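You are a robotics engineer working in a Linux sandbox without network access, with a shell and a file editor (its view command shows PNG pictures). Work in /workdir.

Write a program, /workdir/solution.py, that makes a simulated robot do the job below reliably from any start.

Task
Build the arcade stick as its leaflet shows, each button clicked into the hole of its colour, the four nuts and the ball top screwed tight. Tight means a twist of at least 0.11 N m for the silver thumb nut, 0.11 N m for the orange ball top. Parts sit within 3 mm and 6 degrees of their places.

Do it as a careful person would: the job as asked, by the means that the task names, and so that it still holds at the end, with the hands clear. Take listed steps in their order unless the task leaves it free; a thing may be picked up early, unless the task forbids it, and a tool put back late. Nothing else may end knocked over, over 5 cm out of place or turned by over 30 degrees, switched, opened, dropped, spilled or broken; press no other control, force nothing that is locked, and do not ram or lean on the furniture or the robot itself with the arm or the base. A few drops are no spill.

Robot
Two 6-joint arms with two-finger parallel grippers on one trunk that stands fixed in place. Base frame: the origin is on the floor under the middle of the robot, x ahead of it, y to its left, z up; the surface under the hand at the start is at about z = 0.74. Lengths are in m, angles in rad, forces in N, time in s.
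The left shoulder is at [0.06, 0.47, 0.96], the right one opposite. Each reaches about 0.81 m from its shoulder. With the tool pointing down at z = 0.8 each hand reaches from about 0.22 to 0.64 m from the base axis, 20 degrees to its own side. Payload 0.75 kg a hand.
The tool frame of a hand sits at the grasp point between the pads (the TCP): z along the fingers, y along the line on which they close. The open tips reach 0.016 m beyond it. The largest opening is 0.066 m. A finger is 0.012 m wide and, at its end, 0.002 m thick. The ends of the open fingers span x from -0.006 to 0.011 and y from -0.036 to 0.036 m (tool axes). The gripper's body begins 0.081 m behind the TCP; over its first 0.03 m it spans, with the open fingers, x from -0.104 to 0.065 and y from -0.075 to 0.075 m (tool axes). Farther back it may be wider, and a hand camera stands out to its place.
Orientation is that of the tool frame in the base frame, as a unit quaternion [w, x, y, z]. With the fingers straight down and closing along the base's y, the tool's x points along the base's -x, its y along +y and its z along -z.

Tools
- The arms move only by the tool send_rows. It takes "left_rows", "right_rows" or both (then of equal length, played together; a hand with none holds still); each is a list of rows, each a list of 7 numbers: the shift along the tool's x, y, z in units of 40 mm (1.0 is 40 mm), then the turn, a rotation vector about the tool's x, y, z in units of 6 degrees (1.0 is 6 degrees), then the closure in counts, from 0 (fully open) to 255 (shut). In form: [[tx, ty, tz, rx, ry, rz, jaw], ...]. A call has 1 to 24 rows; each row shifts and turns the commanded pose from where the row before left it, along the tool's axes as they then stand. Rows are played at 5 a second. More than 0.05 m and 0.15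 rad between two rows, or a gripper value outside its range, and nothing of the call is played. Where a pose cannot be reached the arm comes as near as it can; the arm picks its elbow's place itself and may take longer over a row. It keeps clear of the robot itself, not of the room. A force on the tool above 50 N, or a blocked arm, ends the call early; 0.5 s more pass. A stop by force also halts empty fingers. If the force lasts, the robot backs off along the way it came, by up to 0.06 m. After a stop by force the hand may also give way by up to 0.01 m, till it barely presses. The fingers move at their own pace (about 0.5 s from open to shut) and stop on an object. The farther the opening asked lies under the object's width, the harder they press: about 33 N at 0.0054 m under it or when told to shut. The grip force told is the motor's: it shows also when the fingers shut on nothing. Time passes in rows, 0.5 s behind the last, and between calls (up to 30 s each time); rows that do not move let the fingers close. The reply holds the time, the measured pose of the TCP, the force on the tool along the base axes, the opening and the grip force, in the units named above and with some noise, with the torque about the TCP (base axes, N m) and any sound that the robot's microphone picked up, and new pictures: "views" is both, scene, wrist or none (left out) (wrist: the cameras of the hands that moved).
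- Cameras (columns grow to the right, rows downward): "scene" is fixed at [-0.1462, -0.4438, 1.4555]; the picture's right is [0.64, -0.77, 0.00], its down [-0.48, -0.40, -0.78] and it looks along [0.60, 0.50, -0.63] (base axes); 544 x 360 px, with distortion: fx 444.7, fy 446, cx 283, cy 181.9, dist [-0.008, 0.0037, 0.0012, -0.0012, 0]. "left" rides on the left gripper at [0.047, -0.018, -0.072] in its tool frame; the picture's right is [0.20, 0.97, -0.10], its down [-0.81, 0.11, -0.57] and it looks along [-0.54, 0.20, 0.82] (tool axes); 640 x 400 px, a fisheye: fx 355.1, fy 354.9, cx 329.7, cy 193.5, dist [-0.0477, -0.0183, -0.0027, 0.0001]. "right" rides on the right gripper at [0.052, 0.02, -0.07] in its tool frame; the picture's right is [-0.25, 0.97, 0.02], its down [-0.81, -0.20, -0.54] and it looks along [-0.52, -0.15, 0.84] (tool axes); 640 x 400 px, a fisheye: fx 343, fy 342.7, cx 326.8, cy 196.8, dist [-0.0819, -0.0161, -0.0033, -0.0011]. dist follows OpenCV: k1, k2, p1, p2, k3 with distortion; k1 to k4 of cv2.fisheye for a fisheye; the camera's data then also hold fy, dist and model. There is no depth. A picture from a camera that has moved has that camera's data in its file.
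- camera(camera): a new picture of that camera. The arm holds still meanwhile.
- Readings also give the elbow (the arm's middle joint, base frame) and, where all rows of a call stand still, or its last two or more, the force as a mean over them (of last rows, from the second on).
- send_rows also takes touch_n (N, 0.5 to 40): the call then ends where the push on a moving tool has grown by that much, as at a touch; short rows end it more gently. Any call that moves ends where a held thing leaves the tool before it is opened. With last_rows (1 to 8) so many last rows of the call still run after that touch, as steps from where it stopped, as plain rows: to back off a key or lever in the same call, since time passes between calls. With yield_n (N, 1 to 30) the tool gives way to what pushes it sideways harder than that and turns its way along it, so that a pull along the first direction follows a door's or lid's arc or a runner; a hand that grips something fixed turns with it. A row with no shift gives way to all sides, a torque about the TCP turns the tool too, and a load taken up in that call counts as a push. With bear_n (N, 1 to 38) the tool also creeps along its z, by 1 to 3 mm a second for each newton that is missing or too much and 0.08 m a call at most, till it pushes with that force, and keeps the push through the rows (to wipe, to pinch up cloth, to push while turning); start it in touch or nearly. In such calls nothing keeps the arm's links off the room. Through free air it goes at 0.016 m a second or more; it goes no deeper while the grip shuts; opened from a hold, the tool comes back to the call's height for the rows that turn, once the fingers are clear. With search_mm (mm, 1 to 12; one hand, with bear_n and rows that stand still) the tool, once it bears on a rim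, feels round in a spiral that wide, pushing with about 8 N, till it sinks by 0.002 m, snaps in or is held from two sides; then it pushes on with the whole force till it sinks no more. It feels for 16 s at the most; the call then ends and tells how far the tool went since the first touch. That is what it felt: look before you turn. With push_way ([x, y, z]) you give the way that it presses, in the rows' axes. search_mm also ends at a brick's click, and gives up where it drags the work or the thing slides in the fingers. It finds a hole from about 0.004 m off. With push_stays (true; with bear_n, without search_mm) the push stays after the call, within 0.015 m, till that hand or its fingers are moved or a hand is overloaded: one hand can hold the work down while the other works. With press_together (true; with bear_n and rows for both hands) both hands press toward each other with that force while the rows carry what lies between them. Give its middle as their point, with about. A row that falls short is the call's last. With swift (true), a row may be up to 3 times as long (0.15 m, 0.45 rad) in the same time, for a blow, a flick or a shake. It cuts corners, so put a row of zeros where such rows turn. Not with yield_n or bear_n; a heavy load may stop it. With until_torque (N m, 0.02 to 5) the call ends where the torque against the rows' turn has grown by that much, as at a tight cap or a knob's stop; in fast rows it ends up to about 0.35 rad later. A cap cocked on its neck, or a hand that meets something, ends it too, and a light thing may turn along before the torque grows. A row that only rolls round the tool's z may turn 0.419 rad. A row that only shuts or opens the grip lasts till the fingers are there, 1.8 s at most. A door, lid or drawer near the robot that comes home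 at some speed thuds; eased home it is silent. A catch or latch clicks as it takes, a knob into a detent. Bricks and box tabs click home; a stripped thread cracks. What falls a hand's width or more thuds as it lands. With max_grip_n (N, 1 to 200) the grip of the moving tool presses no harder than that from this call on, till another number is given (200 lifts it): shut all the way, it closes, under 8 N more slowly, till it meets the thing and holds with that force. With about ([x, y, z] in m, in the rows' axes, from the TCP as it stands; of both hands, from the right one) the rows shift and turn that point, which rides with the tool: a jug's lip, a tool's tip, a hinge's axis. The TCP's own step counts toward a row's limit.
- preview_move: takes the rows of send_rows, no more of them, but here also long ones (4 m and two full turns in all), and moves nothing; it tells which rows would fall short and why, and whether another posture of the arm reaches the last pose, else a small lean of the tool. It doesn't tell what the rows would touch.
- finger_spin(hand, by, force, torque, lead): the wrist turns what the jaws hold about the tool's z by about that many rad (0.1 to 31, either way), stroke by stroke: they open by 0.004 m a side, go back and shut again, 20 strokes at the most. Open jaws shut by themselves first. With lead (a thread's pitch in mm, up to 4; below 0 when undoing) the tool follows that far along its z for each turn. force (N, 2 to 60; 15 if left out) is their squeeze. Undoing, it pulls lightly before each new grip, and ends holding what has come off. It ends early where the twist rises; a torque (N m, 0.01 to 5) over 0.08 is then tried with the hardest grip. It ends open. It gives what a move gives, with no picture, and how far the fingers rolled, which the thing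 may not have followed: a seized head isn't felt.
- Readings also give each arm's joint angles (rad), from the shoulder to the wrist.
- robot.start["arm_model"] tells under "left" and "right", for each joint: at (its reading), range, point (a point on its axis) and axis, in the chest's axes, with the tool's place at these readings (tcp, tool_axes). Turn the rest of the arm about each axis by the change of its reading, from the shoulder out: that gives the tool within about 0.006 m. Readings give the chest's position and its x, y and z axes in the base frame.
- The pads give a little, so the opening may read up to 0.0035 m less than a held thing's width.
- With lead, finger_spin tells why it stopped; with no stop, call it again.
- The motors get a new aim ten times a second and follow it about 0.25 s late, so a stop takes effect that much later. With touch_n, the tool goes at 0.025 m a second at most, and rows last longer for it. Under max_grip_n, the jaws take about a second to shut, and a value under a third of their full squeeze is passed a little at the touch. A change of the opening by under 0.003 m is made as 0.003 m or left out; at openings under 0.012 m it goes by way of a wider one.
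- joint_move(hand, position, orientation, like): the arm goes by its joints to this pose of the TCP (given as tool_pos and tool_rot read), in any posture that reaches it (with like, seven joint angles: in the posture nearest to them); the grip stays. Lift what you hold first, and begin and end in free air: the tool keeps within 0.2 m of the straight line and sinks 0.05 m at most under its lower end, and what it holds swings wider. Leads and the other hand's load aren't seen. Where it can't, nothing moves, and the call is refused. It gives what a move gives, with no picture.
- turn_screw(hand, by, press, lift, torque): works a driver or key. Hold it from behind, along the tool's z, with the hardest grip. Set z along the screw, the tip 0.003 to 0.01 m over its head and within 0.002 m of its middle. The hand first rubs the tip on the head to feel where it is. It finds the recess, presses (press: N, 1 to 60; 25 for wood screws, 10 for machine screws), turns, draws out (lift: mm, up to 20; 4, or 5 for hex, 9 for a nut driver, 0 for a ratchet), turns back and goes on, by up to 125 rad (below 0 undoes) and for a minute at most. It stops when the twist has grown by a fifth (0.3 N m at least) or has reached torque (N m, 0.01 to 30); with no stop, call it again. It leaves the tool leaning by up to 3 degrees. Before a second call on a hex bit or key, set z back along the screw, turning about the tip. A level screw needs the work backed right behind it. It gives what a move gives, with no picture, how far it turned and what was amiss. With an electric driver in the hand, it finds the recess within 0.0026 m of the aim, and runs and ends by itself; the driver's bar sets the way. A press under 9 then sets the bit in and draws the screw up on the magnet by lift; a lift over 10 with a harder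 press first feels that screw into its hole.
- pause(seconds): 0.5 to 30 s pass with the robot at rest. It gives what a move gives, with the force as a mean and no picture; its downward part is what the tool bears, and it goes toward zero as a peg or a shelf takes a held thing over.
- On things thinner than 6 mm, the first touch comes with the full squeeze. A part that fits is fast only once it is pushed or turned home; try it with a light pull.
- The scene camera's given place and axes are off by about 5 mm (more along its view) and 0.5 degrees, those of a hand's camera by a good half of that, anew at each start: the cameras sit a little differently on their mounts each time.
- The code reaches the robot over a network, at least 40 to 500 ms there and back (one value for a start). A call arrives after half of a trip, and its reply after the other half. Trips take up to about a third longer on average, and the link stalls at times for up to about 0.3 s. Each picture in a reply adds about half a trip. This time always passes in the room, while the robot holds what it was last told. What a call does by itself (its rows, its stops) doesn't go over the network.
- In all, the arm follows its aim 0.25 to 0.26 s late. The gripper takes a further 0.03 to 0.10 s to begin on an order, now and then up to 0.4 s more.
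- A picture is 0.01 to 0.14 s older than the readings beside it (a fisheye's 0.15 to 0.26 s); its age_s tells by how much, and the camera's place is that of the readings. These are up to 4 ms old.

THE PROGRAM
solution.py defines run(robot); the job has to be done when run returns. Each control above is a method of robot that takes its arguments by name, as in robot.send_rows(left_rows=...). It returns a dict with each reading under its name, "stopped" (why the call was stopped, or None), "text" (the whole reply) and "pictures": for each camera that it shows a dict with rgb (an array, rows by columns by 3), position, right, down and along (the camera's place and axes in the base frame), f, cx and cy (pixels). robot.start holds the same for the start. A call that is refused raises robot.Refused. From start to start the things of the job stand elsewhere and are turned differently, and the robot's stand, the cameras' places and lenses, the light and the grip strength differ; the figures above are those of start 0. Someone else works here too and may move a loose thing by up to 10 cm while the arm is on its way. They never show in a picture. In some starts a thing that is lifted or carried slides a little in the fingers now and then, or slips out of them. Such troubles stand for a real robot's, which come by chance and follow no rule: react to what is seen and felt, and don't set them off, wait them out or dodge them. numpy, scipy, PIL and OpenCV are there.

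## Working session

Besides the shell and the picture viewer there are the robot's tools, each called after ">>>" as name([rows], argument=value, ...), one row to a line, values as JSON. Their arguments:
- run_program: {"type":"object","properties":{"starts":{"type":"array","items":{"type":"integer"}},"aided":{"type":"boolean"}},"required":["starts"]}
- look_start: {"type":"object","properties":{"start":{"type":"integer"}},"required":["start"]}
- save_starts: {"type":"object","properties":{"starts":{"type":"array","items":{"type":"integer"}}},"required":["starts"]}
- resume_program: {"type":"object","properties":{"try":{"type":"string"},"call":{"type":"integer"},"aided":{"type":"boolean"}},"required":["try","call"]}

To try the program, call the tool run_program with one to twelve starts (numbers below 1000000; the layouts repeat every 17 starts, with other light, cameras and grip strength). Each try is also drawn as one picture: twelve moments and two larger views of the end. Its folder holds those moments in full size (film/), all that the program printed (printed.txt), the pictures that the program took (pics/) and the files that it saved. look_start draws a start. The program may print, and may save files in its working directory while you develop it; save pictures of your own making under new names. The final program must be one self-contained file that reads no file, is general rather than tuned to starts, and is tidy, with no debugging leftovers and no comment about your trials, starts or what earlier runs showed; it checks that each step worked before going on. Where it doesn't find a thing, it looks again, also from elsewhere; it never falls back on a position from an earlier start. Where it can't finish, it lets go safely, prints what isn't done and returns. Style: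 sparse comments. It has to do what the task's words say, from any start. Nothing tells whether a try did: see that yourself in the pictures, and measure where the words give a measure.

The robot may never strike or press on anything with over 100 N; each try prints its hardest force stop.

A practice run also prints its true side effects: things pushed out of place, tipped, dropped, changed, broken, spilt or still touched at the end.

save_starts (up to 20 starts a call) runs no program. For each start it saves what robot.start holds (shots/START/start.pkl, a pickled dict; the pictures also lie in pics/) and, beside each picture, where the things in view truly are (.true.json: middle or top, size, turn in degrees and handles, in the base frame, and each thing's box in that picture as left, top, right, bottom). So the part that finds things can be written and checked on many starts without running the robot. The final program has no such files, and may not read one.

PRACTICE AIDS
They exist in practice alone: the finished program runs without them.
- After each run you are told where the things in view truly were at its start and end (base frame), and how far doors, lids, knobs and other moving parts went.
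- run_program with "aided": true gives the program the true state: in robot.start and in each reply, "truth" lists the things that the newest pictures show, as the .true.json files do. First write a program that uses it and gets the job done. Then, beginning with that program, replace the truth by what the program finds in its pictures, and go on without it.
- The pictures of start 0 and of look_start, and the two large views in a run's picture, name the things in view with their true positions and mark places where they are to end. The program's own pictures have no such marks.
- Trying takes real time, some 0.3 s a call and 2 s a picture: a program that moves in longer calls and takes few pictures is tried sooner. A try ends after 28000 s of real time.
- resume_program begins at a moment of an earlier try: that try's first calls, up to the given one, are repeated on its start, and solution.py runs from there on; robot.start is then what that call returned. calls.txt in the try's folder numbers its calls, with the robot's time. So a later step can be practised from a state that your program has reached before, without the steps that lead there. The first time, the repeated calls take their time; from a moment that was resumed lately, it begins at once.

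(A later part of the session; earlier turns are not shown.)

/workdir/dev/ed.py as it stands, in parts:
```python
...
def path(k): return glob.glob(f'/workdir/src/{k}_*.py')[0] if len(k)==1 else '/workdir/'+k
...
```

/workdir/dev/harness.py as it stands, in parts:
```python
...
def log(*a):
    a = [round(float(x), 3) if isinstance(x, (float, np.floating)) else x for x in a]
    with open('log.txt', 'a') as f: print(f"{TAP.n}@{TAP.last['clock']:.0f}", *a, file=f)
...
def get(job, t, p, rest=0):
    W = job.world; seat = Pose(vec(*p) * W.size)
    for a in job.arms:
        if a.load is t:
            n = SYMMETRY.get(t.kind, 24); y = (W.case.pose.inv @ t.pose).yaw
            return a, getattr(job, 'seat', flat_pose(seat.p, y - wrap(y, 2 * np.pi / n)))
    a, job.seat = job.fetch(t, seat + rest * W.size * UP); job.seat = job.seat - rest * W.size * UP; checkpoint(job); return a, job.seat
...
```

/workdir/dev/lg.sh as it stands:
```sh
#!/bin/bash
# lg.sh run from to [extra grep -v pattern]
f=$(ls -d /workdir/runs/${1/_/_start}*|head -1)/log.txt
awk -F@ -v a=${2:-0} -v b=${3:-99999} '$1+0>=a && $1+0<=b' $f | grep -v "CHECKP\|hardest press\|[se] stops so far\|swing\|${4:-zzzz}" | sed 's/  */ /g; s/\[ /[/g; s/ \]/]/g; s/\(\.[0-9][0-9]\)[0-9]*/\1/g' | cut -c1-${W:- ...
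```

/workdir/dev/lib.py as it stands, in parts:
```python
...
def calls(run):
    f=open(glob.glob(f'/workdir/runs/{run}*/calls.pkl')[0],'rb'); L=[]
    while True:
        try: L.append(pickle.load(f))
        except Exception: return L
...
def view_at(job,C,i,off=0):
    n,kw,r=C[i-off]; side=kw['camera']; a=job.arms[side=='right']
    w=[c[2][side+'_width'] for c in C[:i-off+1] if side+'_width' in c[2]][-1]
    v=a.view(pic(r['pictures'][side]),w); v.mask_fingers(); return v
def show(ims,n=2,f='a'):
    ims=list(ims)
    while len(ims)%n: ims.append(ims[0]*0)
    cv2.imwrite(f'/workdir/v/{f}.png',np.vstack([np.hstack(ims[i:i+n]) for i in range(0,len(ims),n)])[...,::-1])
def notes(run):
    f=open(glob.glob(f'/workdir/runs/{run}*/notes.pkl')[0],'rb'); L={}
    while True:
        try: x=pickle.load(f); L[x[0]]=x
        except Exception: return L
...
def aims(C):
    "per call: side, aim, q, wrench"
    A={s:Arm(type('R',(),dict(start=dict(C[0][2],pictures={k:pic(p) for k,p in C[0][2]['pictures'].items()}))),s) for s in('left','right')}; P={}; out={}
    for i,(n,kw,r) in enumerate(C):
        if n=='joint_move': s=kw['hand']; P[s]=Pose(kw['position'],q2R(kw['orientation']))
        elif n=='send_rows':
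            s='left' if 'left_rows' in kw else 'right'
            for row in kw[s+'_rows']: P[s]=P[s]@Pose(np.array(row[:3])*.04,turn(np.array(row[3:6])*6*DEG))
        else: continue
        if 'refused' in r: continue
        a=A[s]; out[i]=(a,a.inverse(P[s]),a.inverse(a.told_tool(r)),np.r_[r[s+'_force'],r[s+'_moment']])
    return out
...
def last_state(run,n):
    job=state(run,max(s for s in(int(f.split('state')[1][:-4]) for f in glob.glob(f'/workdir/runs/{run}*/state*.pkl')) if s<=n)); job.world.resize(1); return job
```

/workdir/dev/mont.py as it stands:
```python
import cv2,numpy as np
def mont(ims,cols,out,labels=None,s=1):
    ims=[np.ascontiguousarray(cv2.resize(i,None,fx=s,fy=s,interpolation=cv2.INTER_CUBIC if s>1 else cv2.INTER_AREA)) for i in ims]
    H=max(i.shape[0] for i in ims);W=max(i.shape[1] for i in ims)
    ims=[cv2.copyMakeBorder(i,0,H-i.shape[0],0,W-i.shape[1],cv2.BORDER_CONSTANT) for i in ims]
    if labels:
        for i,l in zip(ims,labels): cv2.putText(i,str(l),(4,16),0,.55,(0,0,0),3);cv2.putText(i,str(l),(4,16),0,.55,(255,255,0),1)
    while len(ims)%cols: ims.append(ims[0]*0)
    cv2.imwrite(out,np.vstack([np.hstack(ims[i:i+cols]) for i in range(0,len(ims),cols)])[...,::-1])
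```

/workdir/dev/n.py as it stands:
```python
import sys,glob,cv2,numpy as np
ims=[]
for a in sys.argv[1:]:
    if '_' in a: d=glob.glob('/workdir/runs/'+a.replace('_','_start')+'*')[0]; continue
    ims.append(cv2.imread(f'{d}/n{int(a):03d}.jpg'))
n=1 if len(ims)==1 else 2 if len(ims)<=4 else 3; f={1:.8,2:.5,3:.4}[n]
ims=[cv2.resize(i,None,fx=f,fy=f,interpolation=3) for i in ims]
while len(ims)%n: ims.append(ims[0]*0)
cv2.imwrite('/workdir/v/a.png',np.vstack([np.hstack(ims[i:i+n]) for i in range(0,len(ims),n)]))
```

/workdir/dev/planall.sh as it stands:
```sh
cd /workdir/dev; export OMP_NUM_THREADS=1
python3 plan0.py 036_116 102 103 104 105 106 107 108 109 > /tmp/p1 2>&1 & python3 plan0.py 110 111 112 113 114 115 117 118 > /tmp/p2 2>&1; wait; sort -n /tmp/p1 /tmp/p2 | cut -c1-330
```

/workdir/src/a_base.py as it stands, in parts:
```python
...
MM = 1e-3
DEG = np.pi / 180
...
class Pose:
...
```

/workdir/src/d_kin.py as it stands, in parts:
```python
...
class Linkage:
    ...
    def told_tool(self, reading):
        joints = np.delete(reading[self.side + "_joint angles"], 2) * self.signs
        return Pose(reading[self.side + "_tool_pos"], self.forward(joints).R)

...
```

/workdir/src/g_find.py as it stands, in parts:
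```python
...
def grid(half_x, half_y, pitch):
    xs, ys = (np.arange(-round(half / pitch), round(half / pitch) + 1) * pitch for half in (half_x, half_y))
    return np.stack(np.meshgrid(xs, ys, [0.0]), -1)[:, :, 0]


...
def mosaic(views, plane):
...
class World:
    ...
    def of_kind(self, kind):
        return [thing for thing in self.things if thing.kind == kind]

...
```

```bash
cd /workdir && n=$(grep "LEG ball" runs/037_start135/log.txt | head -1 | cut -d@ -f1); awk -F@ -v a=$n '$1+0>=a' runs/037_start135/log.txt | grep -v "CHECK\|>>" | sed 's/  */ /g; s/\[ /[/g; s/ \]/]/g; s/\(\.[0-9][0-9]\)[0-9]*/\1/g' | cut -c1-100 | awk '{ if ($2=="swing") {printf "%s/%s:%s ", $3,$4,$9} else print "\n"$0}' | grep -v '^$'
```

```text
787@1643 #97 work panel 0.77/0.24 [-0.21 0.17 -0.17] [0. 0. 0.]
787@1643 #98 inspect washer 0.96/0.70 [0.11 -0.22 1.46] [0. -0. 0.]
787@1643 LEG ball left 0 True [377.1 50.3 743.3] [520.58 221.7 825.34] 0.18
789@1647 #99 refind ball 0.96/1.00 [-0.08 0.97 -0.47] [0. 0. -0.2] 0.96
795@1657 gripped ball 32.6 33.73 [-0.7 -0.37 1.18]
797@1659 #100 hold ball 0.94/0.71 [-0.28 0.25 -0.09] [-0. -0. -0.2] 0.94 0.93
799@1663 #101 hold ball 0.90/0.71 [0.09 -0.03 -0.26] [0. 0. 0.1] 0.89 0.90
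799@1663 #102 work panel 0.71/0.22 [0.06 -0.08 0.01] [0. 0. 0.]
802@1668 at [-1.49 -0.2 1.95]
803@1670 at [-0.13 -0.18 -2.19]
803@1670 at [-0.13 -0.18 -2.19]
804@1671 at [-0.03 -0.19 -2.49]
804@1671 at [-0.03 -0.19 -2.49]
805@1673 STROKES left 0.0 5.65
0.0/5.65:0.17 5.65/5.65:0.12 11.31/5.65:0.11 16.96/5.65:0.14 22.61/5.65:0.19 28.27/5.65:0.11 33.92/2.51:0.15 36.44/0.4:0.08 36.44/0.8:0.14 36.44/1.2:0.13 36.44/1.6:0.1 36.44/2.0:0.15 36.44/2.4:0.14 36.44/2.8:0.14 36.44/3.2:0.11 36.44/3.6:0.12 36.44/4.0:0.14 36.44/4.4:0.12 36.44/4.8:0.1 36.44/5.2:0.1 36.44/5.6:0.12 42.04/0.4:0.17 42.04/0.8:0.14 42.04/1.2:0.11 42.04/1.6:0.17 42.04/2.0:0.15 42.04/2.4:0.17 42.04/2.8:0.26 42.04/3.2:0.23 42.04/3.6:0.19 42.04/4.0:0.25 42.04/4.4:0.24 42.04/4.8:0.19 42.04/5.2:0.27 42.04/5.6:0.21 
862@1790 SETBACK the ball did not get tight
863@1792 STROKES left 0.0 5.65
47.64/0.4:0.28 47.64/0.8:0.28 47.64/1.2:0.24 47.64/1.6:0.27 47.64/2.0:0.24 47.64/2.4:0.28 47.64/2.8:0.22 47.64/3.2:0.23 47.64/3.6:0.23 47.64/4.0:0.3 47.64/4.4:0.09 47.64/4.8:0.13 
883@1827 SETBACK the left arm: stopped in row 2 (left hand): the held thing left the tool; the comma
884@1829 STROKES left 0.0 5.65
47.64/0.4:0.29 47.64/0.8:0.24 47.64/1.2:0.19 47.64/1.6:0.22 47.64/2.0:0.26 47.64/2.4:0.2 47.64/2.8:0.28 47.64/3.2:0.26 47.64/3.6:0.21 47.64/4.0:0.19 47.64/4.4:0.25 47.64/4.8:0.24 47.64/5.2:0.16 47.64/5.6:0.19 53.24/0.4:0.26 53.24/0.8:0.29 53.24/1.2:0.26 53.24/1.6:0.25 53.24/2.0:0.25 53.24/2.4:0.23 53.24/2.8:0.26 53.24/3.2:0.29 53.24/3.6:0.25 53.24/4.0:0.22 53.24/4.4:0.15 53.24/4.8:0.05 53.24/5.2:0.17 
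920@1887 SETBACK the left arm: stopped in row 2 (left hand): the held thing left the tool; the comma
921@1889 STROKES left 0.0 5.65
53.24/0.4:0.2 53.24/0.8:0.1 53.24/1.2:0.22 
934@1916 SETBACK the left arm: stopped in row 2 (left hand): the held thing left the tool; the comma
935@1917 STROKES left 0.0 5.65
53.24/0.4:0.26 53.24/0.8:0.28 53.24/1.2:0.21 53.24/1.6:0.1 53.24/2.0:0.25 
949@1940 SETBACK the left arm: stopped in row 2 (left hand): the held thing left the tool; the comma
950@1942 STROKES left 0.0 5.65
53.24/0.4:0.27 53.24/0.8:0.29 53.24/1.2:0.27 53.24/1.6:0.28 53.24/2.0:0.28 53.24/2.4:0.25 53.24/2.8:0.25 53.24/3.2:0.26 53.24/3.6:0.27 53.24/4.0:0.25 53.24/4.4:0.24 53.24/4.8:0.21 53.24/5.2:0.16 53.24/5.6:0.23 58.84/0.4:0.33 58.84/0.5:0.19 58.84/0.9:0.23 58.84/1.3:0.22 58.84/1.7:0.22 58.84/2.1:0.18 58.84/2.5:0.27 58.84/2.9:0.2 58.84/3.3:0.18 58.84/3.7:0.14 
983@1990 SETBACK the left arm: stopped in row 2 (left hand): the held thing left the tool; the comma
984@1992 STROKES left 0.0 5.65
58.84/0.4:0.27 58.84/0.8:0.28 58.84/1.2:0.23 58.84/1.6:0.25 58.84/2.0:0.3 58.84/2.4:0.28 58.84/2.8:0.3 
1000@2018 #103 work panel 0.76/0.24 [0.28 -1.32 0.43] [-0.1 0. -1.4]
1002@2024 END [] 4222
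```

```bash
cd /workdir && n=$(grep "LEG washer" runs/037_start145/log.txt | head -1 | cut -d@ -f1); awk -F@ -v a=$n '$1+0>=a' runs/037_start145/log.txt | grep -v "CHECK" | sed 's/  */ /g; s/\[ /[/g; s/ \]/]/g; s/\(\.[0-9][0-9]\)[0-9]*/\1/g' | cut -c1-150 | head -40
```

```text
865@1917 #97 work panel 0.72/0.28 [0.12 -0.11 0.22] [0. 0.1 -0.1]
865@1917 #98 inspect sleeve 0.59/0.48 [-0.01 0.72 0.91] [-0.1 0.2 -0.]
865@1917 LEG washer left 8 True [408.51 104.19 751.78] [559.36 166.25 798.13] 1.17
867@1921 #99 refind washer 0.64/1.00 [0.53 -0.12 0.51] [0. -0. 1.] 0.63
870@1927 gripped washer 32.0 34.45 [0.03 -0.05 0.35]
872@1928 #100 hold washer 0.75/0.81 [-0.15 0.63 0.7] [-1.5 -1.3 -0.7] 0.64 0.75
873@1931 >> send_rows stopped in row 4 (left hand): the force on the tool passed its limit at 50 N (the readings are from after the stop); the command
873@1931 SETBACK the left arm: stopped in row 4 (left hand): the force on the tool passed its limit at 50 N (the readings are from after the stop); th
880@1941 LEG washer left 8 True [405.82 102.65 752.29] [559.36 166.25 798.13] 1.17
882@1943 #101 refind washer 0.49/1.00 [-8.91 7.42 -0.32] [0. 0.1 -2.9] 0.48
885@1949 gripped washer 0.0 34.45 [1.85 1.14 2.16]
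885@1949 SETBACK the fingers missed the washer
886@1950 LEG washer left 8 True [396.91 110.07 751.97] [559.36 166.25 798.13] 1.35
888@1954 #102 refind washer 0.64/1.00 [2.22 0.64 -0.69] [0.1 0. 12.2] 0.63
890@1959 SETBACK the fingers did not get down to the washer
891@1961 LEG washer left 8 True [399.13 110.7 751.28] [559.36 166.25 798.13] 1.56
893@1966 #103 refind washer 0.65/1.00 [-2.81 -2.72 -0.44] [-0. 0.1 2.7] 0.64
896@1972 gripped washer 0.0 34.45 [-4.41 4.61 2.47]
896@1972 SETBACK the fingers missed the washer
897@1974 LEG washer left -12 True [396.32 107.98 750.84] [559.36 166.25 798.13] 3.12
900@1981 #104 refind washer 0.60/1.00 [2.84 1.86 -0.41] [0. 0. 4.5] 0.59
903@1986 gripped washer 0.0 34.45 [-0.45 -0.49 1.47]
903@1986 SETBACK the fingers missed the washer
904@1988 LEG washer left 8 True [399.16 109.83 750.43] [559.36 166.25 798.13] 3.40
906@1994 #105 refind washer 0.76/1.00 [-1.71 -1.02 -1.1] [-0.1 0.1 -1.9] 0.75
909@1999 SETBACK the fingers did not get down to the washer
910@2001 LEG washer left -12 True [397.45 108.81 749.33] [559.36 166.25 798.13] 4.26
913@2010 #106 refind washer 0.46/1.00 [1.73 0.78 -0.6] [0. -0. -14.4] 0.46
916@2015 gripped washer 0.0 34.45 [-0.76 3.67 -0.6]
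916@2015 SETBACK the fingers missed the washer
917@2017 LEG washer left 8 True [399.18 109.59 748.74] [559.36 166.25 798.13] 4.61
919@2022 #107 refind washer 0.74/1.00 [1.06 1.41 -1.29] [0.1 -0. -1.4] 0.74
921@2027 >> send_rows stopped in row 5 (left hand): the force on the tool passed its limit at 54 N (the readings are from after the stop); the command
921@2027 SETBACK the left arm: stopped in row 5 (left hand): the force on the tool passed its limit at 54 N (the readings are from after the stop); th
921@2027 GIVING UP the left arm: stopped in row 5 (left hand): the force on the tool passed its limit at 54 N (the readings are from after the stop); 
925@2037 END ['washer', 'ball'] 4188
```

```bash
cd /workdir && n=$(grep "LEG sleeve" runs/037_start130/log.txt | head -1 | cut -d@ -f1); W=140 dev/lg.sh 037_130 $n 9999 'review\|bare' | head -75
```

```text
762@1567 LEG sleeve left 76 False [250.1 163.25 740.09] [411.34 101.51 748.31] 7.70
764@1571 #94 refind sleeve 0.94/1.00 [0.47 0.88 -0.03] [4.9 1.2 -0.2] 0.94
767@1576 gripped sleeve 11.0 12.02 [-0.02 0.74 -0.02]
769@1577 #95 hold sleeve 0.97/0.65 [-0.57 0.18 0.05] [-0. -0. 0.5] 0.96 0.97
772@1586 #96 hold sleeve 0.97/0.65 [-0. -0.02 -0.04] [0. -0. 0.] 0.96 0.97
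776@1593 LEG sleeve left -46 True [412.42 99.93 748.31] [448.59 334.13 801.96] 4.43
779@1601 #97 refind sleeve 0.71/1.00 [-2.1 -1.27 0.31] [-2.2 -1. 0.7] 0.70
782@1606 gripped sleeve 11.0 12.02 [-0.27 -0.52 0.11]
784@1607 #98 hold sleeve 0.42/0.56 [-9.04 -7.91 4.69] [4.2 -3.8 5.8] 0.14 0.42
787@1615 #99 hold sleeve 0.93/0.59 [-1.09 -1.36 -2.84] [0.8 -1.1 -1.2] 0.84 0.93
787@1615 #100 work panel 0.70/0.23 [2.05 1.72 -0.14] [-0. 0.1 -0.1]
789@1619 at [0.07 0.53 3.77]
790@1620 at [-1.55 0.4 -3.25]
790@1620 at [-1.55 0.4 -3.25]
791@1622 at [-1.12 0.95 -17.04]
791@1622 at [-1.12 0.95 -17.04]
794@1626 #101 work panel 0.74/0.20 [0.03 -0.08 0.04] [0. -0. 0.1]
794@1626 #102 inspect sleeve 0.31/0.44 [0.05 -0.05 1.61] [-0.1 -0.1 0.]
794@1626 SETBACK the sleeve does not sit in its place
840@1709 fallen? sleeve [(np.float64(0.51), [405.0, 175.0, 786.0], 89), (np.float64(0.34), [371.0, 368.0, 787.0], 91), (np.float64(0.51), [4
840@1709 rej sleeve 0.56 [634. -464. 747.]
840@1709 rej sleeve 0.51 [405. 175. 786.]
840@1709 rej sleeve 0.51 [403. 193. 785.]
840@1709 rej sleeve 0.49 [633. -328. 742.]
840@1709 looked around [('sleeve', [635.0, -464.0, 747.0], 89)] 20
840@1709 LEG sleeve right -46 False [634.59 -463.77 746.96] [340. 2. 742.3] 6.94
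842@1719 #103 refind sleeve 0.52/1.00 [2.79 5.56 -0.26] [1.3 15. -6.4] 0.52
845@1725 gripped sleeve 9.6 12.02 [0.26 -0.13 1.32]
847@1726 #104 hold sleeve 0.20/0.40 [0.89 0.13 -0.55] [0. 0. 2.8] 0.19 0.19
849@1731 #105 hold sleeve 0.20/0.43 [-0.23 0.12 -0.01] [-0. -0. -0.] 0.20 0.19
853@1738 LEG sleeve left 0 True [331.13 11.53 742.3] [448.8 334.55 802.46] 0.31
856@1748 #106 refind sleeve 0.12/1.00 [-2.22 4.08 0.05] [0.5 -0.3 1.] 0.12
856@1748 SETBACK the sleeve is not where it was
902@1831 fallen? sleeve [(np.float64(0.37), [399.0, 286.0, 786.0], 90), (np.float64(0.38), [402.0, 239.0, 785.0], 90), (np.float64(0.37), [4
902@1831 rej sleeve 0.74 [340. 7. 747.]
902@1831 rej sleeve 0.55 [536. 271. 741.]
902@1831 rej sleeve 0.55 [535. 281. 745.]
902@1831 rej sleeve 0.52 [533. 300. 748.]
902@1831 rej sleeve 0.5 [532. 308. 749.]
902@1831 rej sleeve 0.49 [529. 327. 749.]
902@1831 rej sleeve 0.49 [526. 357. 741.]
902@1831 looked around [('sleeve', [340.0, 7.0, 747.0], 90)] 20
902@1831 LEG sleeve right -46 False [318.58 27.49 747.02] [397. 53. 742.3] 7.13
905@1844 #107 refind sleeve 0.44/1.00 [-3.95 -1.02 0.15] [1.5 2.5 0.9] 0.43
908@1850 gripped sleeve 9.9 12.02 [-1.44 -0.98 -0.3]
910@1851 #108 hold sleeve 0.37/0.45 [2.31 -3.43 1.69] [-3.3 -3.2 -0.5] 0.21 0.37
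912@1855 #109 hold sleeve 0.42/0.52 [-0.01 -0.26 -0.74] [-0.7 -5. 2.2] 0.30 0.41
916@1864 LEG sleeve left 0 True [402.42 54.19 742.3] [449.22 335.22 802.55] 0.32
920@1878 #110 refind sleeve 0.07/1.00 [-9.92 -3.16 0.04] [0.2 0. 0.4] 0.07
920@1878 SETBACK the sleeve is not where it was
966@1961 fallen? sleeve [(np.float64(0.62), [369.0, 321.0, 786.0], 90), (np.float64(0.35), [397.0, 351.0, 786.0], 90), (np.float64(0.58), [3
966@1961 rej sleeve 0.74 [361. 48. 748.]
966@1961 rej sleeve 0.62 [369. 321. 786.]
966@1961 rej sleeve 0.58 [398. 322. 786.]
966@1961 looked around [('sleeve', [525.0, 362.0, 749.0], 91)] 20
966@1961 SETBACK there is no way to bring the sleeve to its place
1010@2042 fallen? sleeve [(np.float64(0.4), [379.0, 346.0, 791.0], 90), (np.float64(0.49), [404.0, 177.0, 786.0], 90), (np.float64(0.59), [4
1010@2042 rej washer 0.45 [712. -317. 733.]
1010@2042 rej sleeve 0.76 [362. 46. 747.]
1010@2042 rej sleeve 0.59 [403. 192. 785.]
1010@2042 rej sleeve 0.49 [404. 177. 786.]
1010@2042 rej sleeve 0.46 [634. -328. 740.]
1010@2042 looked around [('sleeve', [362.0, 46.0, 747.0], 89)] 20
1010@2042 LEG sleeve left -56 True [390.71 51.45 747.72] [448.74 334.51 802.52] 4.65
1012@2052 #111 refind sleeve 0.57/1.00 [-0.17 1.04 0.02] [3.2 2.9 0.] 0.56
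1015@2057 gripped sleeve 9.6 12.02 [-0.57 -0.29 0.84]
1017@2059 #112 hold sleeve 0.46/0.52 [-0.97 -0.27 -0.03] [0. -0. -0.1] 0.45 0.32
1020@2066 #113 hold sleeve 0.28/0.52 [-0.6 -0.22 0.09] [0.1 -0. 0.] 0.27 0.32
1020@2066 #114 work panel 0.69/0.25 [1.37 1.51 -0.62] [-0. -0. 0.3]
1022@2070 at [4.64 -2.17 13.97]
1023@2072 at [5.56 -1.24 9.59]
1024@2077 at [4.09 -0.79 9.93]
1027@2081 at [4. -0.43 9.83]
1028@2082 at [4.24 -0.45 9.67]
1029@2088 at [3.52 -0.28 9.76]
```

```bash
cd /workdir && python3 dev/n.py 037_145 99 100 101 105 037_130 102 98; cat > /tmp/a.py <<'E'
import sys; sys.path.insert(0,'/workdir/dev')
from lib import *
run=sys.argv[1].replace('_','_start'); C=calls(run); off=int(sys.argv[4]) if len(sys.argv)>4 else 0
for i in range(int(sys.argv[2]),int(sys.argv[3])+1):
    n,kw,r=C[i-off]; s='left' if 'left_rows' in kw or kw.get('hand')=='left' else 'right'
    if n!='camera': print(i,n,s,len(kw.get(s+'_rows',[])),r['clock'],r[s+'_tool_pos'],r[s+'_force'],r[s+'_width'],r['text'].partition('heard')[2][:20].split('\n')[0])
    else: print(i,'camera')
E
cp /tmp/a.py dev/cl.py; OMP_NUM_THREADS=1 python3 dev/cl.py 037_145 868 881
```

```text
868 send_rows left 7 1923.7 [0.4131, 0.0976, 0.7726] [-1.9, 2.3, 1.7] 0.0481 
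869 send_rows left 3 1925.0 [0.4125, 0.0954, 0.7669] [-0.4, 1.7, 2.8] 0.0481 
870 send_rows left 1 1926.7 [0.412, 0.0959, 0.7661] [-1.5, 2.5, 2.8] 0.032 
871 send_rows left 4 1928.3 [0.4076, 0.1027, 0.7666] [18.4, -20.1, -32.5] 0.032 
872 camera
873 send_rows left 12 1930.6 [0.3961, 0.1201, 0.7659] [1.6, -0.4, 2.8] 0.0322 
874 send_rows left 4 1932.1 [0.3899, 0.1304, 0.7673] [18.6, -17.6, -37.6] 0.0322 
875 send_rows left 2 1933.3 [0.3901, 0.1303, 0.7692] [9.1, -7.9, -24.4] 0.0322 
876 joint_move left 0 1934.3 [0.3895, 0.1303, 0.7672] [6.4, -7.9, -16.1] 0.0322 
877 send_rows left 6 1936.3 [0.4102, 0.0972, 0.7768] [-1.1, 1.2, -3.1] 0.0309 
878 send_rows left 2 1937.4 [0.4107, 0.0945, 0.7718] [-10.1, 8.4, 8.8] 0.0309 
879 send_rows left 4 1939.0 [0.409, 0.0939, 0.7678] [-7.7, 3.8, 13.5] 0.0309 
880 send_rows left 5 1941.1 [0.4082, 0.095, 0.7948] [-0.1, -0.5, -5.6] 0.0398 
881 send_rows left 5 1943.0 [0.4193, 0.0891, 0.8027] [-7.1, 4.9, 3.8] 0.0478 
```

View /workdir/v/a.png

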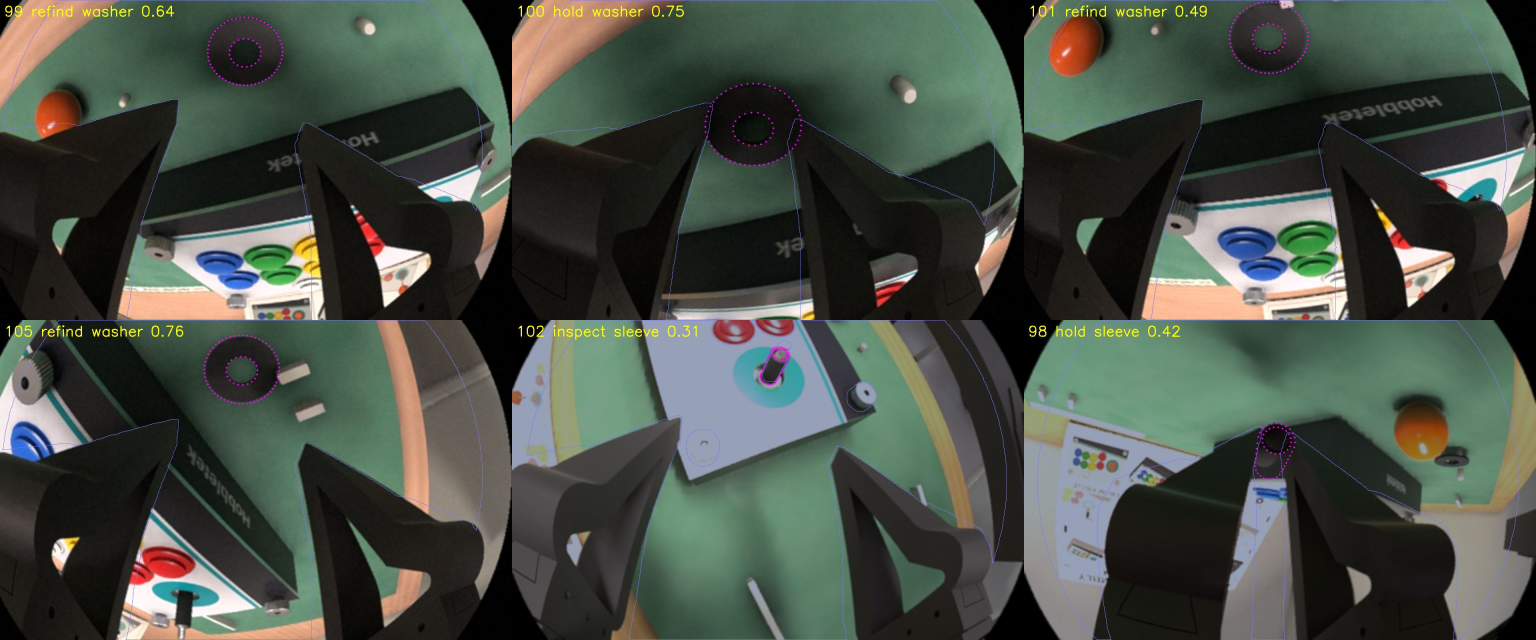

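```bash
cd /workdir && export OMP_NUM_THREADS=1; python3 dev/cl.py 037_145 913 923; grep "gripped washer" runs/0*/log.txt | cut -c1-100 | head; cat > /tmp/a.py <<'E'
import sys; sys.path.insert(0,'/workdir/dev')
from lib import *
ims=[]
for run,ks in(('037_start145',(105,)),('037_start145',(104,)),('037_start135',(94,)),('037_start120',(85,)),('034_start121',(0,)),):
    C=calls(run); N=notes(run); j0=last_state(run,50); w=j0.world.of_kind('washer')[0]; W=j0.world
    if ks==(0,) or run!='037_start145': ks=[min(k for k,n in N.items() if n[2]=='hold' and n[3]=='washer')]
    V=[view_at(j0,C,N[k][1]) for k in ks]
    F=Pose(w.pose.p,W.backdrop.R); m=mosaic(V,F(grid(40*MM,40*MM,.25*MM)))[::-1].clip(0,255).astype(np.uint8).copy()
    cv2.circle(m,(160,160),int(18*W.scale*4),(255,0,255),1); ims.append(m); print(run,W.backdrop.yaw/DEG,W.case.pose.yaw/DEG+90,w.pose.p[2]-W.level,W.scale)
show(ims,5)
E
python3 /tmp/a.py
```

```text
913 camera
914 send_rows left 8 2012.6 [0.3965, 0.102, 0.7692] [-0.2, -0.9, 2.3] 0.0481 
915 send_rows left 3 2014.0 [0.3951, 0.1038, 0.7613] [-1.4, 0.0, 2.3] 0.0481 
916 send_rows left 1 2015.2 [0.3929, 0.1006, 0.7629] [-1.0, 0.2, 4.6] 0.0 
917 send_rows left 5 2017.0 [0.3931, 0.1019, 0.794] [-0.5, -0.8, -5.3] 0.0 
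918 send_rows left 18 2021.6 [0.399, 0.0896, 0.7991] [-5.8, 6.4, 2.6] 0.0478 
919 camera
920 send_rows left 7 2024.5 [0.4081, 0.1033, 0.7876] [-10.6, 9.2, 30.3] 0.0452 
921 send_rows left 5 2026.7 [0.4071, 0.1035, 0.7881] [-2.5, 1.2, 5.9] 0.0465 
922 send_rows left 5 2028.5 [0.4077, 0.1038, 0.8144] [0.8, -1.4, -5.1] 0.0478 
923 send_rows left 5 2030.3 [0.4109, 0.1043, 0.9685] [1.6, -1.0, -4.7] 0.0478 
runs/033_start114/log.txt:521@909 gripped washer 32.8 34.726 [ 0.27 -0.73  0.63]
runs/034_start121/log.txt:779@1441 gripped washer 31.5 34.396 [0.79 0.41 1.69]
runs/037_start120/log.txt:708@1446 gripped washer 33.1 34.707 [-0.58 -0.12  0.38]
runs/037_start135/log.txt:775@1625 gripped washer 31.9 35.505 [ 0.82  2.28 -0.28]
runs/037_start145/log.txt:870@1927 gripped washer 32.0 34.455 [ 0.03 -0.05  0.35]
runs/037_start145/log.txt:885@1949 gripped washer 0.0 34.455 [1.85 1.14 2.16]
runs/037_start145/log.txt:896@1972 gripped washer 0.0 34.455 [-4.41  4.61  2.47]
runs/037_start145/log.txt:903@1986 gripped washer 0.0 34.455 [-0.45 -0.49  1.47]
runs/037_start145/log.txt:916@2015 gripped washer 0.0 34.455 [-0.76  3.67 -0.6 ]
037_start145 -12.912940979003897 -12.900141829875906 0.008342545650301236 0.9570795216379718
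037_start145 -12.912940979003897 -12.900141829875906 0.008342545650301236 0.9570795216379718
037_start135 1.6365771293640126 1.388367259659276 0.00806761316314486 0.9862519660019492
037_start120 -12.652549743652338 -12.728900954350934 0.0075826623484359645 0.9640716503978509
034_start121 1.3639277219772339 1.3397542197233037 0.00803187482968648 0.9554437955985177
```

View /workdir/v/a.png

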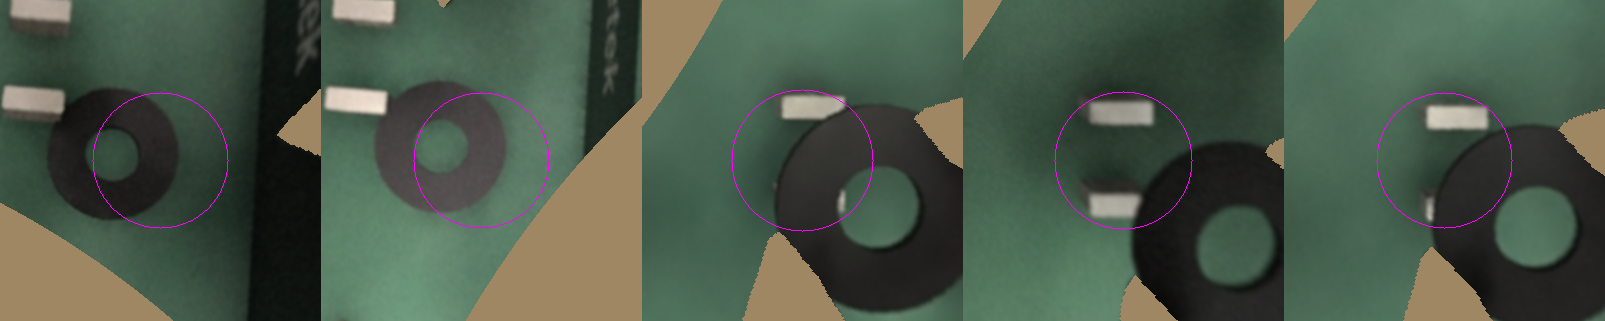

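```bash
cd /workdir && cat > dev/sb.sh <<'E'
#!/bin/bash
# sb.sh run before after [from to]: context of each setback
f=$(ls -d /workdir/runs/${1/_/_start}*|head -1)/log.txt
awk -F@ -v a=${4:-0} -v b=${5:-99999} '$1+0>=a && $1+0<=b' $f | grep -v "CHECKP\|>> send_rows stopped\| rej \|review" | uniq | grep -B${2:-5} -A${3:-2} SETBACK | sed 's/np.float64//g; s/  */ /g; s/\[ /[/g; s/ \]/]/g; s/\(\.[0-9][0-9]\)[0-9]*/\1/g; s/\.0,/,/g' | cut -c1-${W:-120}
E
chmod +x dev/sb.sh; dev/sb.sh 037_135 4 3 0 780; echo ======; dev/sb.sh 037_145 7 3 0 860
```

```text
112@235 at [1.32 0.54 1.02]
113@240 at [0.01 -1.79 -3.32]
114@242 at [-0.41 -1.02 -9.63]
117@246 #16 work case 0.31/0.28 [0.05 -0.12 0.55] [-0.1 -0. -0.5]
117@246 SETBACK the case is not where it was
163@335 fallen? lever []
163@335 looked around [] 20
165@349 #17 work case 0.71/0.11 [-0.05 -0.07 0.27] [0.1 -0. -0.2]
--
461@1000 swing 36.44 3.6 [-0.03 0.28 0.4] 32.8 0.14 [0.13 -0.45]
462@1002 swing 36.44 4.0 [0.17 0.21 0.04] 32.7 0.18 [0.13 -0.45]
463@1003 swing 36.44 4.4 [0.44 0.11 0.38] 32.4 0.21 [0.13 -0.45]
464@1004 swing 36.44 4.8 [1.79 -0.23 0.25] 32.9 0.25 [0.13 -0.45]
465@1005 SETBACK the left arm: stopped in row 2 (left hand): the held thing left the tool; the commanded pose is now the
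466@1007 STROKES left 0.0 5.65
473@1023 swing 36.44 0.4 [0.21 0.38 -0.17] 33.2 0.3 [-1.92 -2.12]
474@1024 swing 36.44 0.8 [3.83 1.23 -0.05] 33.2 0.19 [-1.92 -2.12]
475@1025 swing 36.44 1.2 [8.03 1.37 -0.18] 32.8 -0.06 [-1.92 -2.12]
476@1026 swing 36.44 1.6 [10.44 1.51 0.1] 32.8 0.18 [-1.92 -2.12]
477@1028 SETBACK the left arm: stopped in row 2 (left hand): the held thing left the tool; the commanded pose is now the
478@1030 STROKES left 0.0 5.65
484@1041 swing 36.44 0.4 [-1.52 -1.16 0.07] 32.9 0.37 [1.38 1.55]
485@1042 swing 36.44 0.5 [-1.85 -1.38 -0.1] 32.7 0.37 [1.38 1.55]
======
185@399 at [-1.26 -2.69 -2.1]
186@401 at [-0.37 -1.96 -2.21]
187@406 at [3.67 -0.81 -2.18]
190@410 at [-0.3 -0.07 1.08]
191@412 at [-0.46 -0.13 -2.18]
192@413 at [0.94 -1.37 -2.13]
193@419 at [1.63 -1.56 -2.08]
194@420 SETBACK the nut did not go in
199@432 LEG nut left 46 True [463.07 247.34 744.03] [594.36 -22.99 794.45] 5.39
201@436 #31 refind nut 0.79/1.00 [1.48 5.87 0.19] [-0. 0. 4.9] 0.78
204@441 gripped nut 16.9 18.18 [-0.28 1.39 -0.69]
--
301@657 swing 27.22 1.04 [-0.07 -0.35 0.25] 9.4 0.11 [-1.99 0.8]
304@664 swing 28.27 1.04 [0.1 -0.32 -0.43] 8.7 0.13 [-2.09 0.58]
307@670 swing 29.32 1.04 [-0.4 -0.24 -0.08] 8.8 0.13 [-2.42 0.45]
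310@676 swing 30.36 1.04 [-0.2 -0.09 0.07] 8.9 0.13 [-2.92 0.44]
313@682 swing 31.41 1.04 [0.14 0.2 -0.22] 8.8 0.06 [-2.44 0.22]
316@689 swing 32.46 1.04 [-0.51 0.07 0.6] 8.9 0.13 [-2.5 0.48]
319@695 swing 33.51 1.04 [0.13 0.2 -0.44] 9.3 0.19 [-2.03 0.4]
322@702 SETBACK the right arm: stopped in row 5 (right hand): the held thing left the tool; the commanded pose is now th
323@703 STROKES right 40.0 1.15
331@718 swing 34.55 1.15 [0.14 -1.12 -1.3] 10.1 0.18 [-0.86 0.27]
334@724 swing 35.70 0.73 [-0.75 -0.27 -0.15] 8.3 0.16 [-1.38 -0.58]
--
586@1309 at [-0.22 -0.53 -2.27]
587@1311 at [0.42 0.27 -8.1]
592@1319 pressed 12 [1.09 -0.76 1.57] [2.6, -3.1, 15.3] 16
593@1322 >> send_rows heard: snap
593@1322 pressed 24 [0.83 -1.03 0.09] [9.6, -7.3, 22.2] 16
594@1323 LEG red right 0 False [489.58 -264.5 744.8] [388. -52. 743.72] 3.89
597@1332 #57 refind red 0.05/1.00 [-8.54 -11.62 0.37] [0. -0. -0.1] 0.05
597@1332 SETBACK the red button is not where it was
643@1422 fallen? red [((0.39), [524, 136, 792.0], 81)]
643@1422 looked around [('red', [487, -273, 751.0], 85)] 20
643@1422 LEG red right -56 True [487.35 -273.09 750.56] [524.65 121.34 781.97] 7.17
```

```bash
cd /workdir && dev/sb.sh 037_130 6 3 0 760
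```

```text
130@250 at [-0.4 -0.95 3.41]
131@251 at [-0.43 -0.77 -1.12]
132@257 at [-1.24 0.71 -5.97]
133@258 at [-1.18 0.59 -5.9]
134@260 STROKES left 0.0 5.65
142@277 swing 0.0 5.65 [0.18 -0.05 -0.12] 9.6 0.1 [-0.29 -0.26]
144@284 SETBACK the nut is not on its thread
191@368 fallen? nut [((0.55), [461, 195, 785.0], 92), ((0.35), [450, 267, 790.0], 91), ((0.63), [530, 175, 790.0], 0)]
191@368 looked around [('nut', [312, 377, 743.0], 2), ('nut', [339, 347, 742.0], 1), ('nut', [274, 374, 742.0], 2), ('nu
191@368 STROKES left 0.0 5.65
199@399 swing 0.0 5.65 [-0.76 0.28 -0.21] 9.5 0.11 [0.48 0.19]
202@409 swing 5.65 5.65 [0.56 -0.42 -0.59] 8.5 0.1 [0.33 -0.34]
205@418 swing 11.31 5.65 [-0.83 0.64 -0.05] 10.2 0.11 [0.05 -0.29]
208@428 swing 16.96 5.65 [0.44 -0.6 -0.14] 9.2 0.09 [-0.52 -1.28]
211@438 swing 22.61 5.65 [-0.23 -0.09 -0.41] 10.0 0.1 [-0.7 -0.95]
214@447 SETBACK the left arm: stopped in row 13 (left hand): the held thing left the tool; the commanded pose is now the
215@449 STROKES left 0.0 5.65
222@468 swing 28.27 5.65 [-1.3 0.35 1.26] 9.9 0.23 [-0.05 -0.05]
225@476 swing 33.92 2.51 [-0.19 0.11 0.35] 8.9 0.18 [-0.29 -0.53]
--
313@682 swing 22.61 5.65 [-0.15 0.21 0.07] 9.5 0.14 [-0.3 -0.09]
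316@692 swing 28.27 5.65 [0.14 -0.1 -0.22] 8.7 0.11 [-0.46 -0.33]
319@699 swing 33.92 2.51 [0.89 0.09 -0.02] 8.9 0.16 [-0.29 -0.19]
322@704 swing 36.44 0.4 [-0.38 0.06 -0.14] 32.7 0.26 [-1.11 -0.61]
323@705 swing 36.44 0.8 [1.09 0.36 -0.03] 33.1 0.33 [-1.11 -0.61]
324@706 swing 36.44 0.9 [6.05 1.04 -0.38] 32.5 0.06 [-1.11 -0.61]
325@707 SETBACK the left arm: stopped in row 2 (left hand): the held thing left the tool; the commanded pose is now the 
326@709 LEG nut left 0 True [338.57 347.26 742.11] [384.89 360.86 790.95] 1.39
330@715 #34 refind nut 0.81/1.00 [-0.16 0.62 -0.1] [0. -0.1 -2.6] 0.81
333@720 gripped nut 15.7 17.57 [0.66 -0.21 0.28]
--
443@955 at [-0.6 0.4 -3.78]
444@956 at [-0.54 0.1 -9.85]
448@966 >> send_rows heard: snap
448@966 pressed 12 [-0.49 0.12 -0.26] [2.9, -1.9, 16.1] 0
449@967 LEG yellow left 0 True [331.14 302.27 743.] [479.5 255.85 778.97] 0.74
451@969 #51 refind yellow 0.07/1.00 [-2.8 -3.61 0.01] [0. 0. 0.2] 0.06
451@969 SETBACK the yellow button is not where it was
497@1051 fallen? yellow []
497@1051 looked around [('yellow', [337, 272, 743.0], 0), ('yellow', [474, -32, 744.0], 0)] 20
497@1051 LEG yellow left 0 True [336.66 272.02 742.98] [479.69 256.72 779.55] 0.81
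--
534@1122 at [-0.09 0.52 -9.27]
538@1131 >> send_rows heard: snap
538@1131 pressed 12 [0.53 0.52 -0.49] [1.4, -0.7, 16.1] 0
539@1132 LEG green left 24 True [387.41 -115.69 739.17] [483.08 223.22 779.24] 2.51
541@1137 #60 refind green 0.59/1.00 [-4.04 4.03 -0.44] [-0. -0.2 -6.3] 0.58
547@1147 gripped green 0.0 30.51 [-2.72 -0.99 -3.33]
547@1147 SETBACK the fingers missed the green button
548@1148 LEG green right 0 False [383.34 -111.66 738.72] [349. -4. 742.3] 3.23
551@1160 #61 refind green 0.00/0.00 [-3.05 -3.05 0.] [0. 0. 0.] 0.0
551@1160 SETBACK the green button is not where it was
597@1242 fallen? green []
597@1242 looked around [('green', [398, -136, 739.0], 1), ('green', [500, -94, 751.0], 82)] 20
597@1242 LEG green right 0 False [397.85 -135.59 738.93] [349. 2. 742.3] 3.16
```

```bash
cd /workdir && export OMP_NUM_THREADS=1; W=110 dev/lg.sh 037_145 128 232 | uniq | awk '{ if ($2=="at") printf "%s%s %s %s ", (p?"":$1" "),$3,$4,$5; else print (p?"\n":"")$0; p=($2=="at")}'; python3 dev/cl.py 037_130 142 144; python3 dev/cl.py 037_130 540 548; python3 dev/n.py 037_135 16 037_130 60 61 037_145 57 25 26
```

```text
129@276 #20 hold panel 0.77/0.49 [-0.9 -0.41 -0.15] [-0. -0.5 -1.9] 0.77 0.78
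131@281 #21 hold panel 0.86/0.49 [-0. 0.04 0.01] [-0.1 -0.1 -0.] 0.85 0.85
134@287 [0.78 1.07 4.62] [-1.08 0.73 -3.12] [-0.06 -0.2 -12.64] 
139@294 #22 inspect panel 0.89/0.77 [0.18 -0.31 0.2] [0.1 0.1 0.1]
139@294 LEG nut left 46 True [464.08 253.24 743.82] [594.43 -23.19 794.82] 5.32
141@301 #23 refind nut 0.75/1.00 [1.21 0.02 0.21] [0.1 -0. 1.4] 0.75
145@308 gripped nut 16.4 18.18 [-0.18 1.27 -0.28]
147@310 #24 hold nut 0.81/0.72 [-1.22 -5.46 -1.41] [0. 0.6 -0.4] 0.72 0.81
149@316 #25 hold nut 0.66/0.71 [0.06 -0.04 0.03] [-0.1 -0. 0.] 0.66 0.51
149@316 #26 work panel 0.90/0.24 [0.17 0.07 -0.18] [-0. 0.1 0.]
151@320 [-0.38 0.56 4.98] [-1.13 -1.17 -1.69] [2.47 -1.06 -1.99] [2.1 -1.24 -2.34] [0.94 -1.3 -2.21] [-1.47 -0.27 3.1] [0.4 1.37 -2.11] [1.58 -0.88 -2.23] [0.72 -1.69 -2.1] 
164@351 #27 hold nut 0.64/0.72 [0.11 -0.24 -0.09] [-0. -0. 0.] 0.64 0.39
164@351 #28 work panel 0.89/0.19 [-0.05 0.14 -0.24] [0. -0. -0.]
167@356 [-0.16 0.99 4.53] [1.42 0.6 -2.06] [1.98 -1.52 -2.07] [1.31 -1.38 -2.16] [0.41 2.12 1.87] [-0.45 -0.27 -1.89] [1.12 -2.6 -2.01] [0.67 -2.44 -2.09] [0.75 -0.45 -2.06] 
180@386 #29 hold nut 0.63/0.74 [0.06 0.19 0.01] [-0. -0. -0.1] 0.62 0.41
180@386 #30 work panel 0.88/0.18 [-0.15 -0.01 -0.02] [-0. -0. -0.]
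183@392 [0.56 2.09 0.31] [-0.58 0.59 -1.99] [-1.26 -2.69 -2.1] [-0.37 -1.96 -2.21] [3.67 -0.81 -2.18] [-0.3 -0.07 1.08] [-0.46 -0.13 -2.18] [0.94 -1.37 -2.13] [1.63 -1.56 -2.08] 
194@420 SETBACK the nut did not go in
199@432 LEG nut left 46 True [463.07 247.34 744.03] [594.36 -22.99 794.45] 5.39
201@436 #31 refind nut 0.79/1.00 [1.48 5.87 0.19] [-0. 0. 4.9] 0.78
204@441 gripped nut 16.9 18.18 [-0.28 1.39 -0.69]
206@443 #32 hold nut 0.75/0.72 [0.21 -1.31 -0.19] [-0. -0. -0.] 0.75 0.82
208@449 #33 hold nut 0.60/0.72 [0.93 -0.69 -0.21] [-0. -0.1 -0.] 0.6 0.40
208@449 #34 work panel 0.91/0.26 [0.01 0.08 0.21] [0.1 0. 0.]
211@454 [-0.59 -0.41 4.99] [-1.56 0.15 -1.17] [1.84 -0.68 -2.15] [1.19 -0.46 -3.6] 
215@465 STROKES right 40.0 1.04
142 send_rows left 15 277.2 [0.5293, 0.1685, 0.8071] [7.9, -5.9, -2.7] 0.0165 
143 send_rows left 16 281.3 [0.5352, 0.1651, 0.82] [13.3, -7.8, -2.4] 0.0313 
144 send_rows left 1 283.7 [0.5353, 0.1653, 0.8211] [8.1, -4.7, -2.4] 0.0 
540 send_rows left 15 1137.4 [0.375, -0.1161, 0.8109] [-3.2, 4.2, 2.1] 0.0447 
541 camera
542 send_rows left 8 1140.5 [0.3792, -0.1145, 0.7741] [-7.3, 10.4, 3.1] 0.0447 
543 send_rows left 3 1141.7 [0.38, -0.1158, 0.7707] [-2.3, 5.0, 3.7] 0.0447 
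544 send_rows left 3 1142.9 [0.3788, -0.1157, 0.7679] [-4.7, 8.9, 1.7] 0.0447 
545 send_rows left 3 1144.2 [0.3775, -0.1147, 0.7623] [6.9, -10.0, -0.9] 0.0447 
546 send_rows left 4 1145.6 [0.3789, -0.1175, 0.7713] [4.6, -7.3, -0.5] 0.0447 
547 send_rows left 1 1146.8 [0.3774, -0.1181, 0.775] [-8.4, 16.0, 2.7] 0.0 
548 send_rows left 5 1148.5 [0.3778, -0.1196, 0.8081] [7.3, -13.2, -3.3] 0.0 
```

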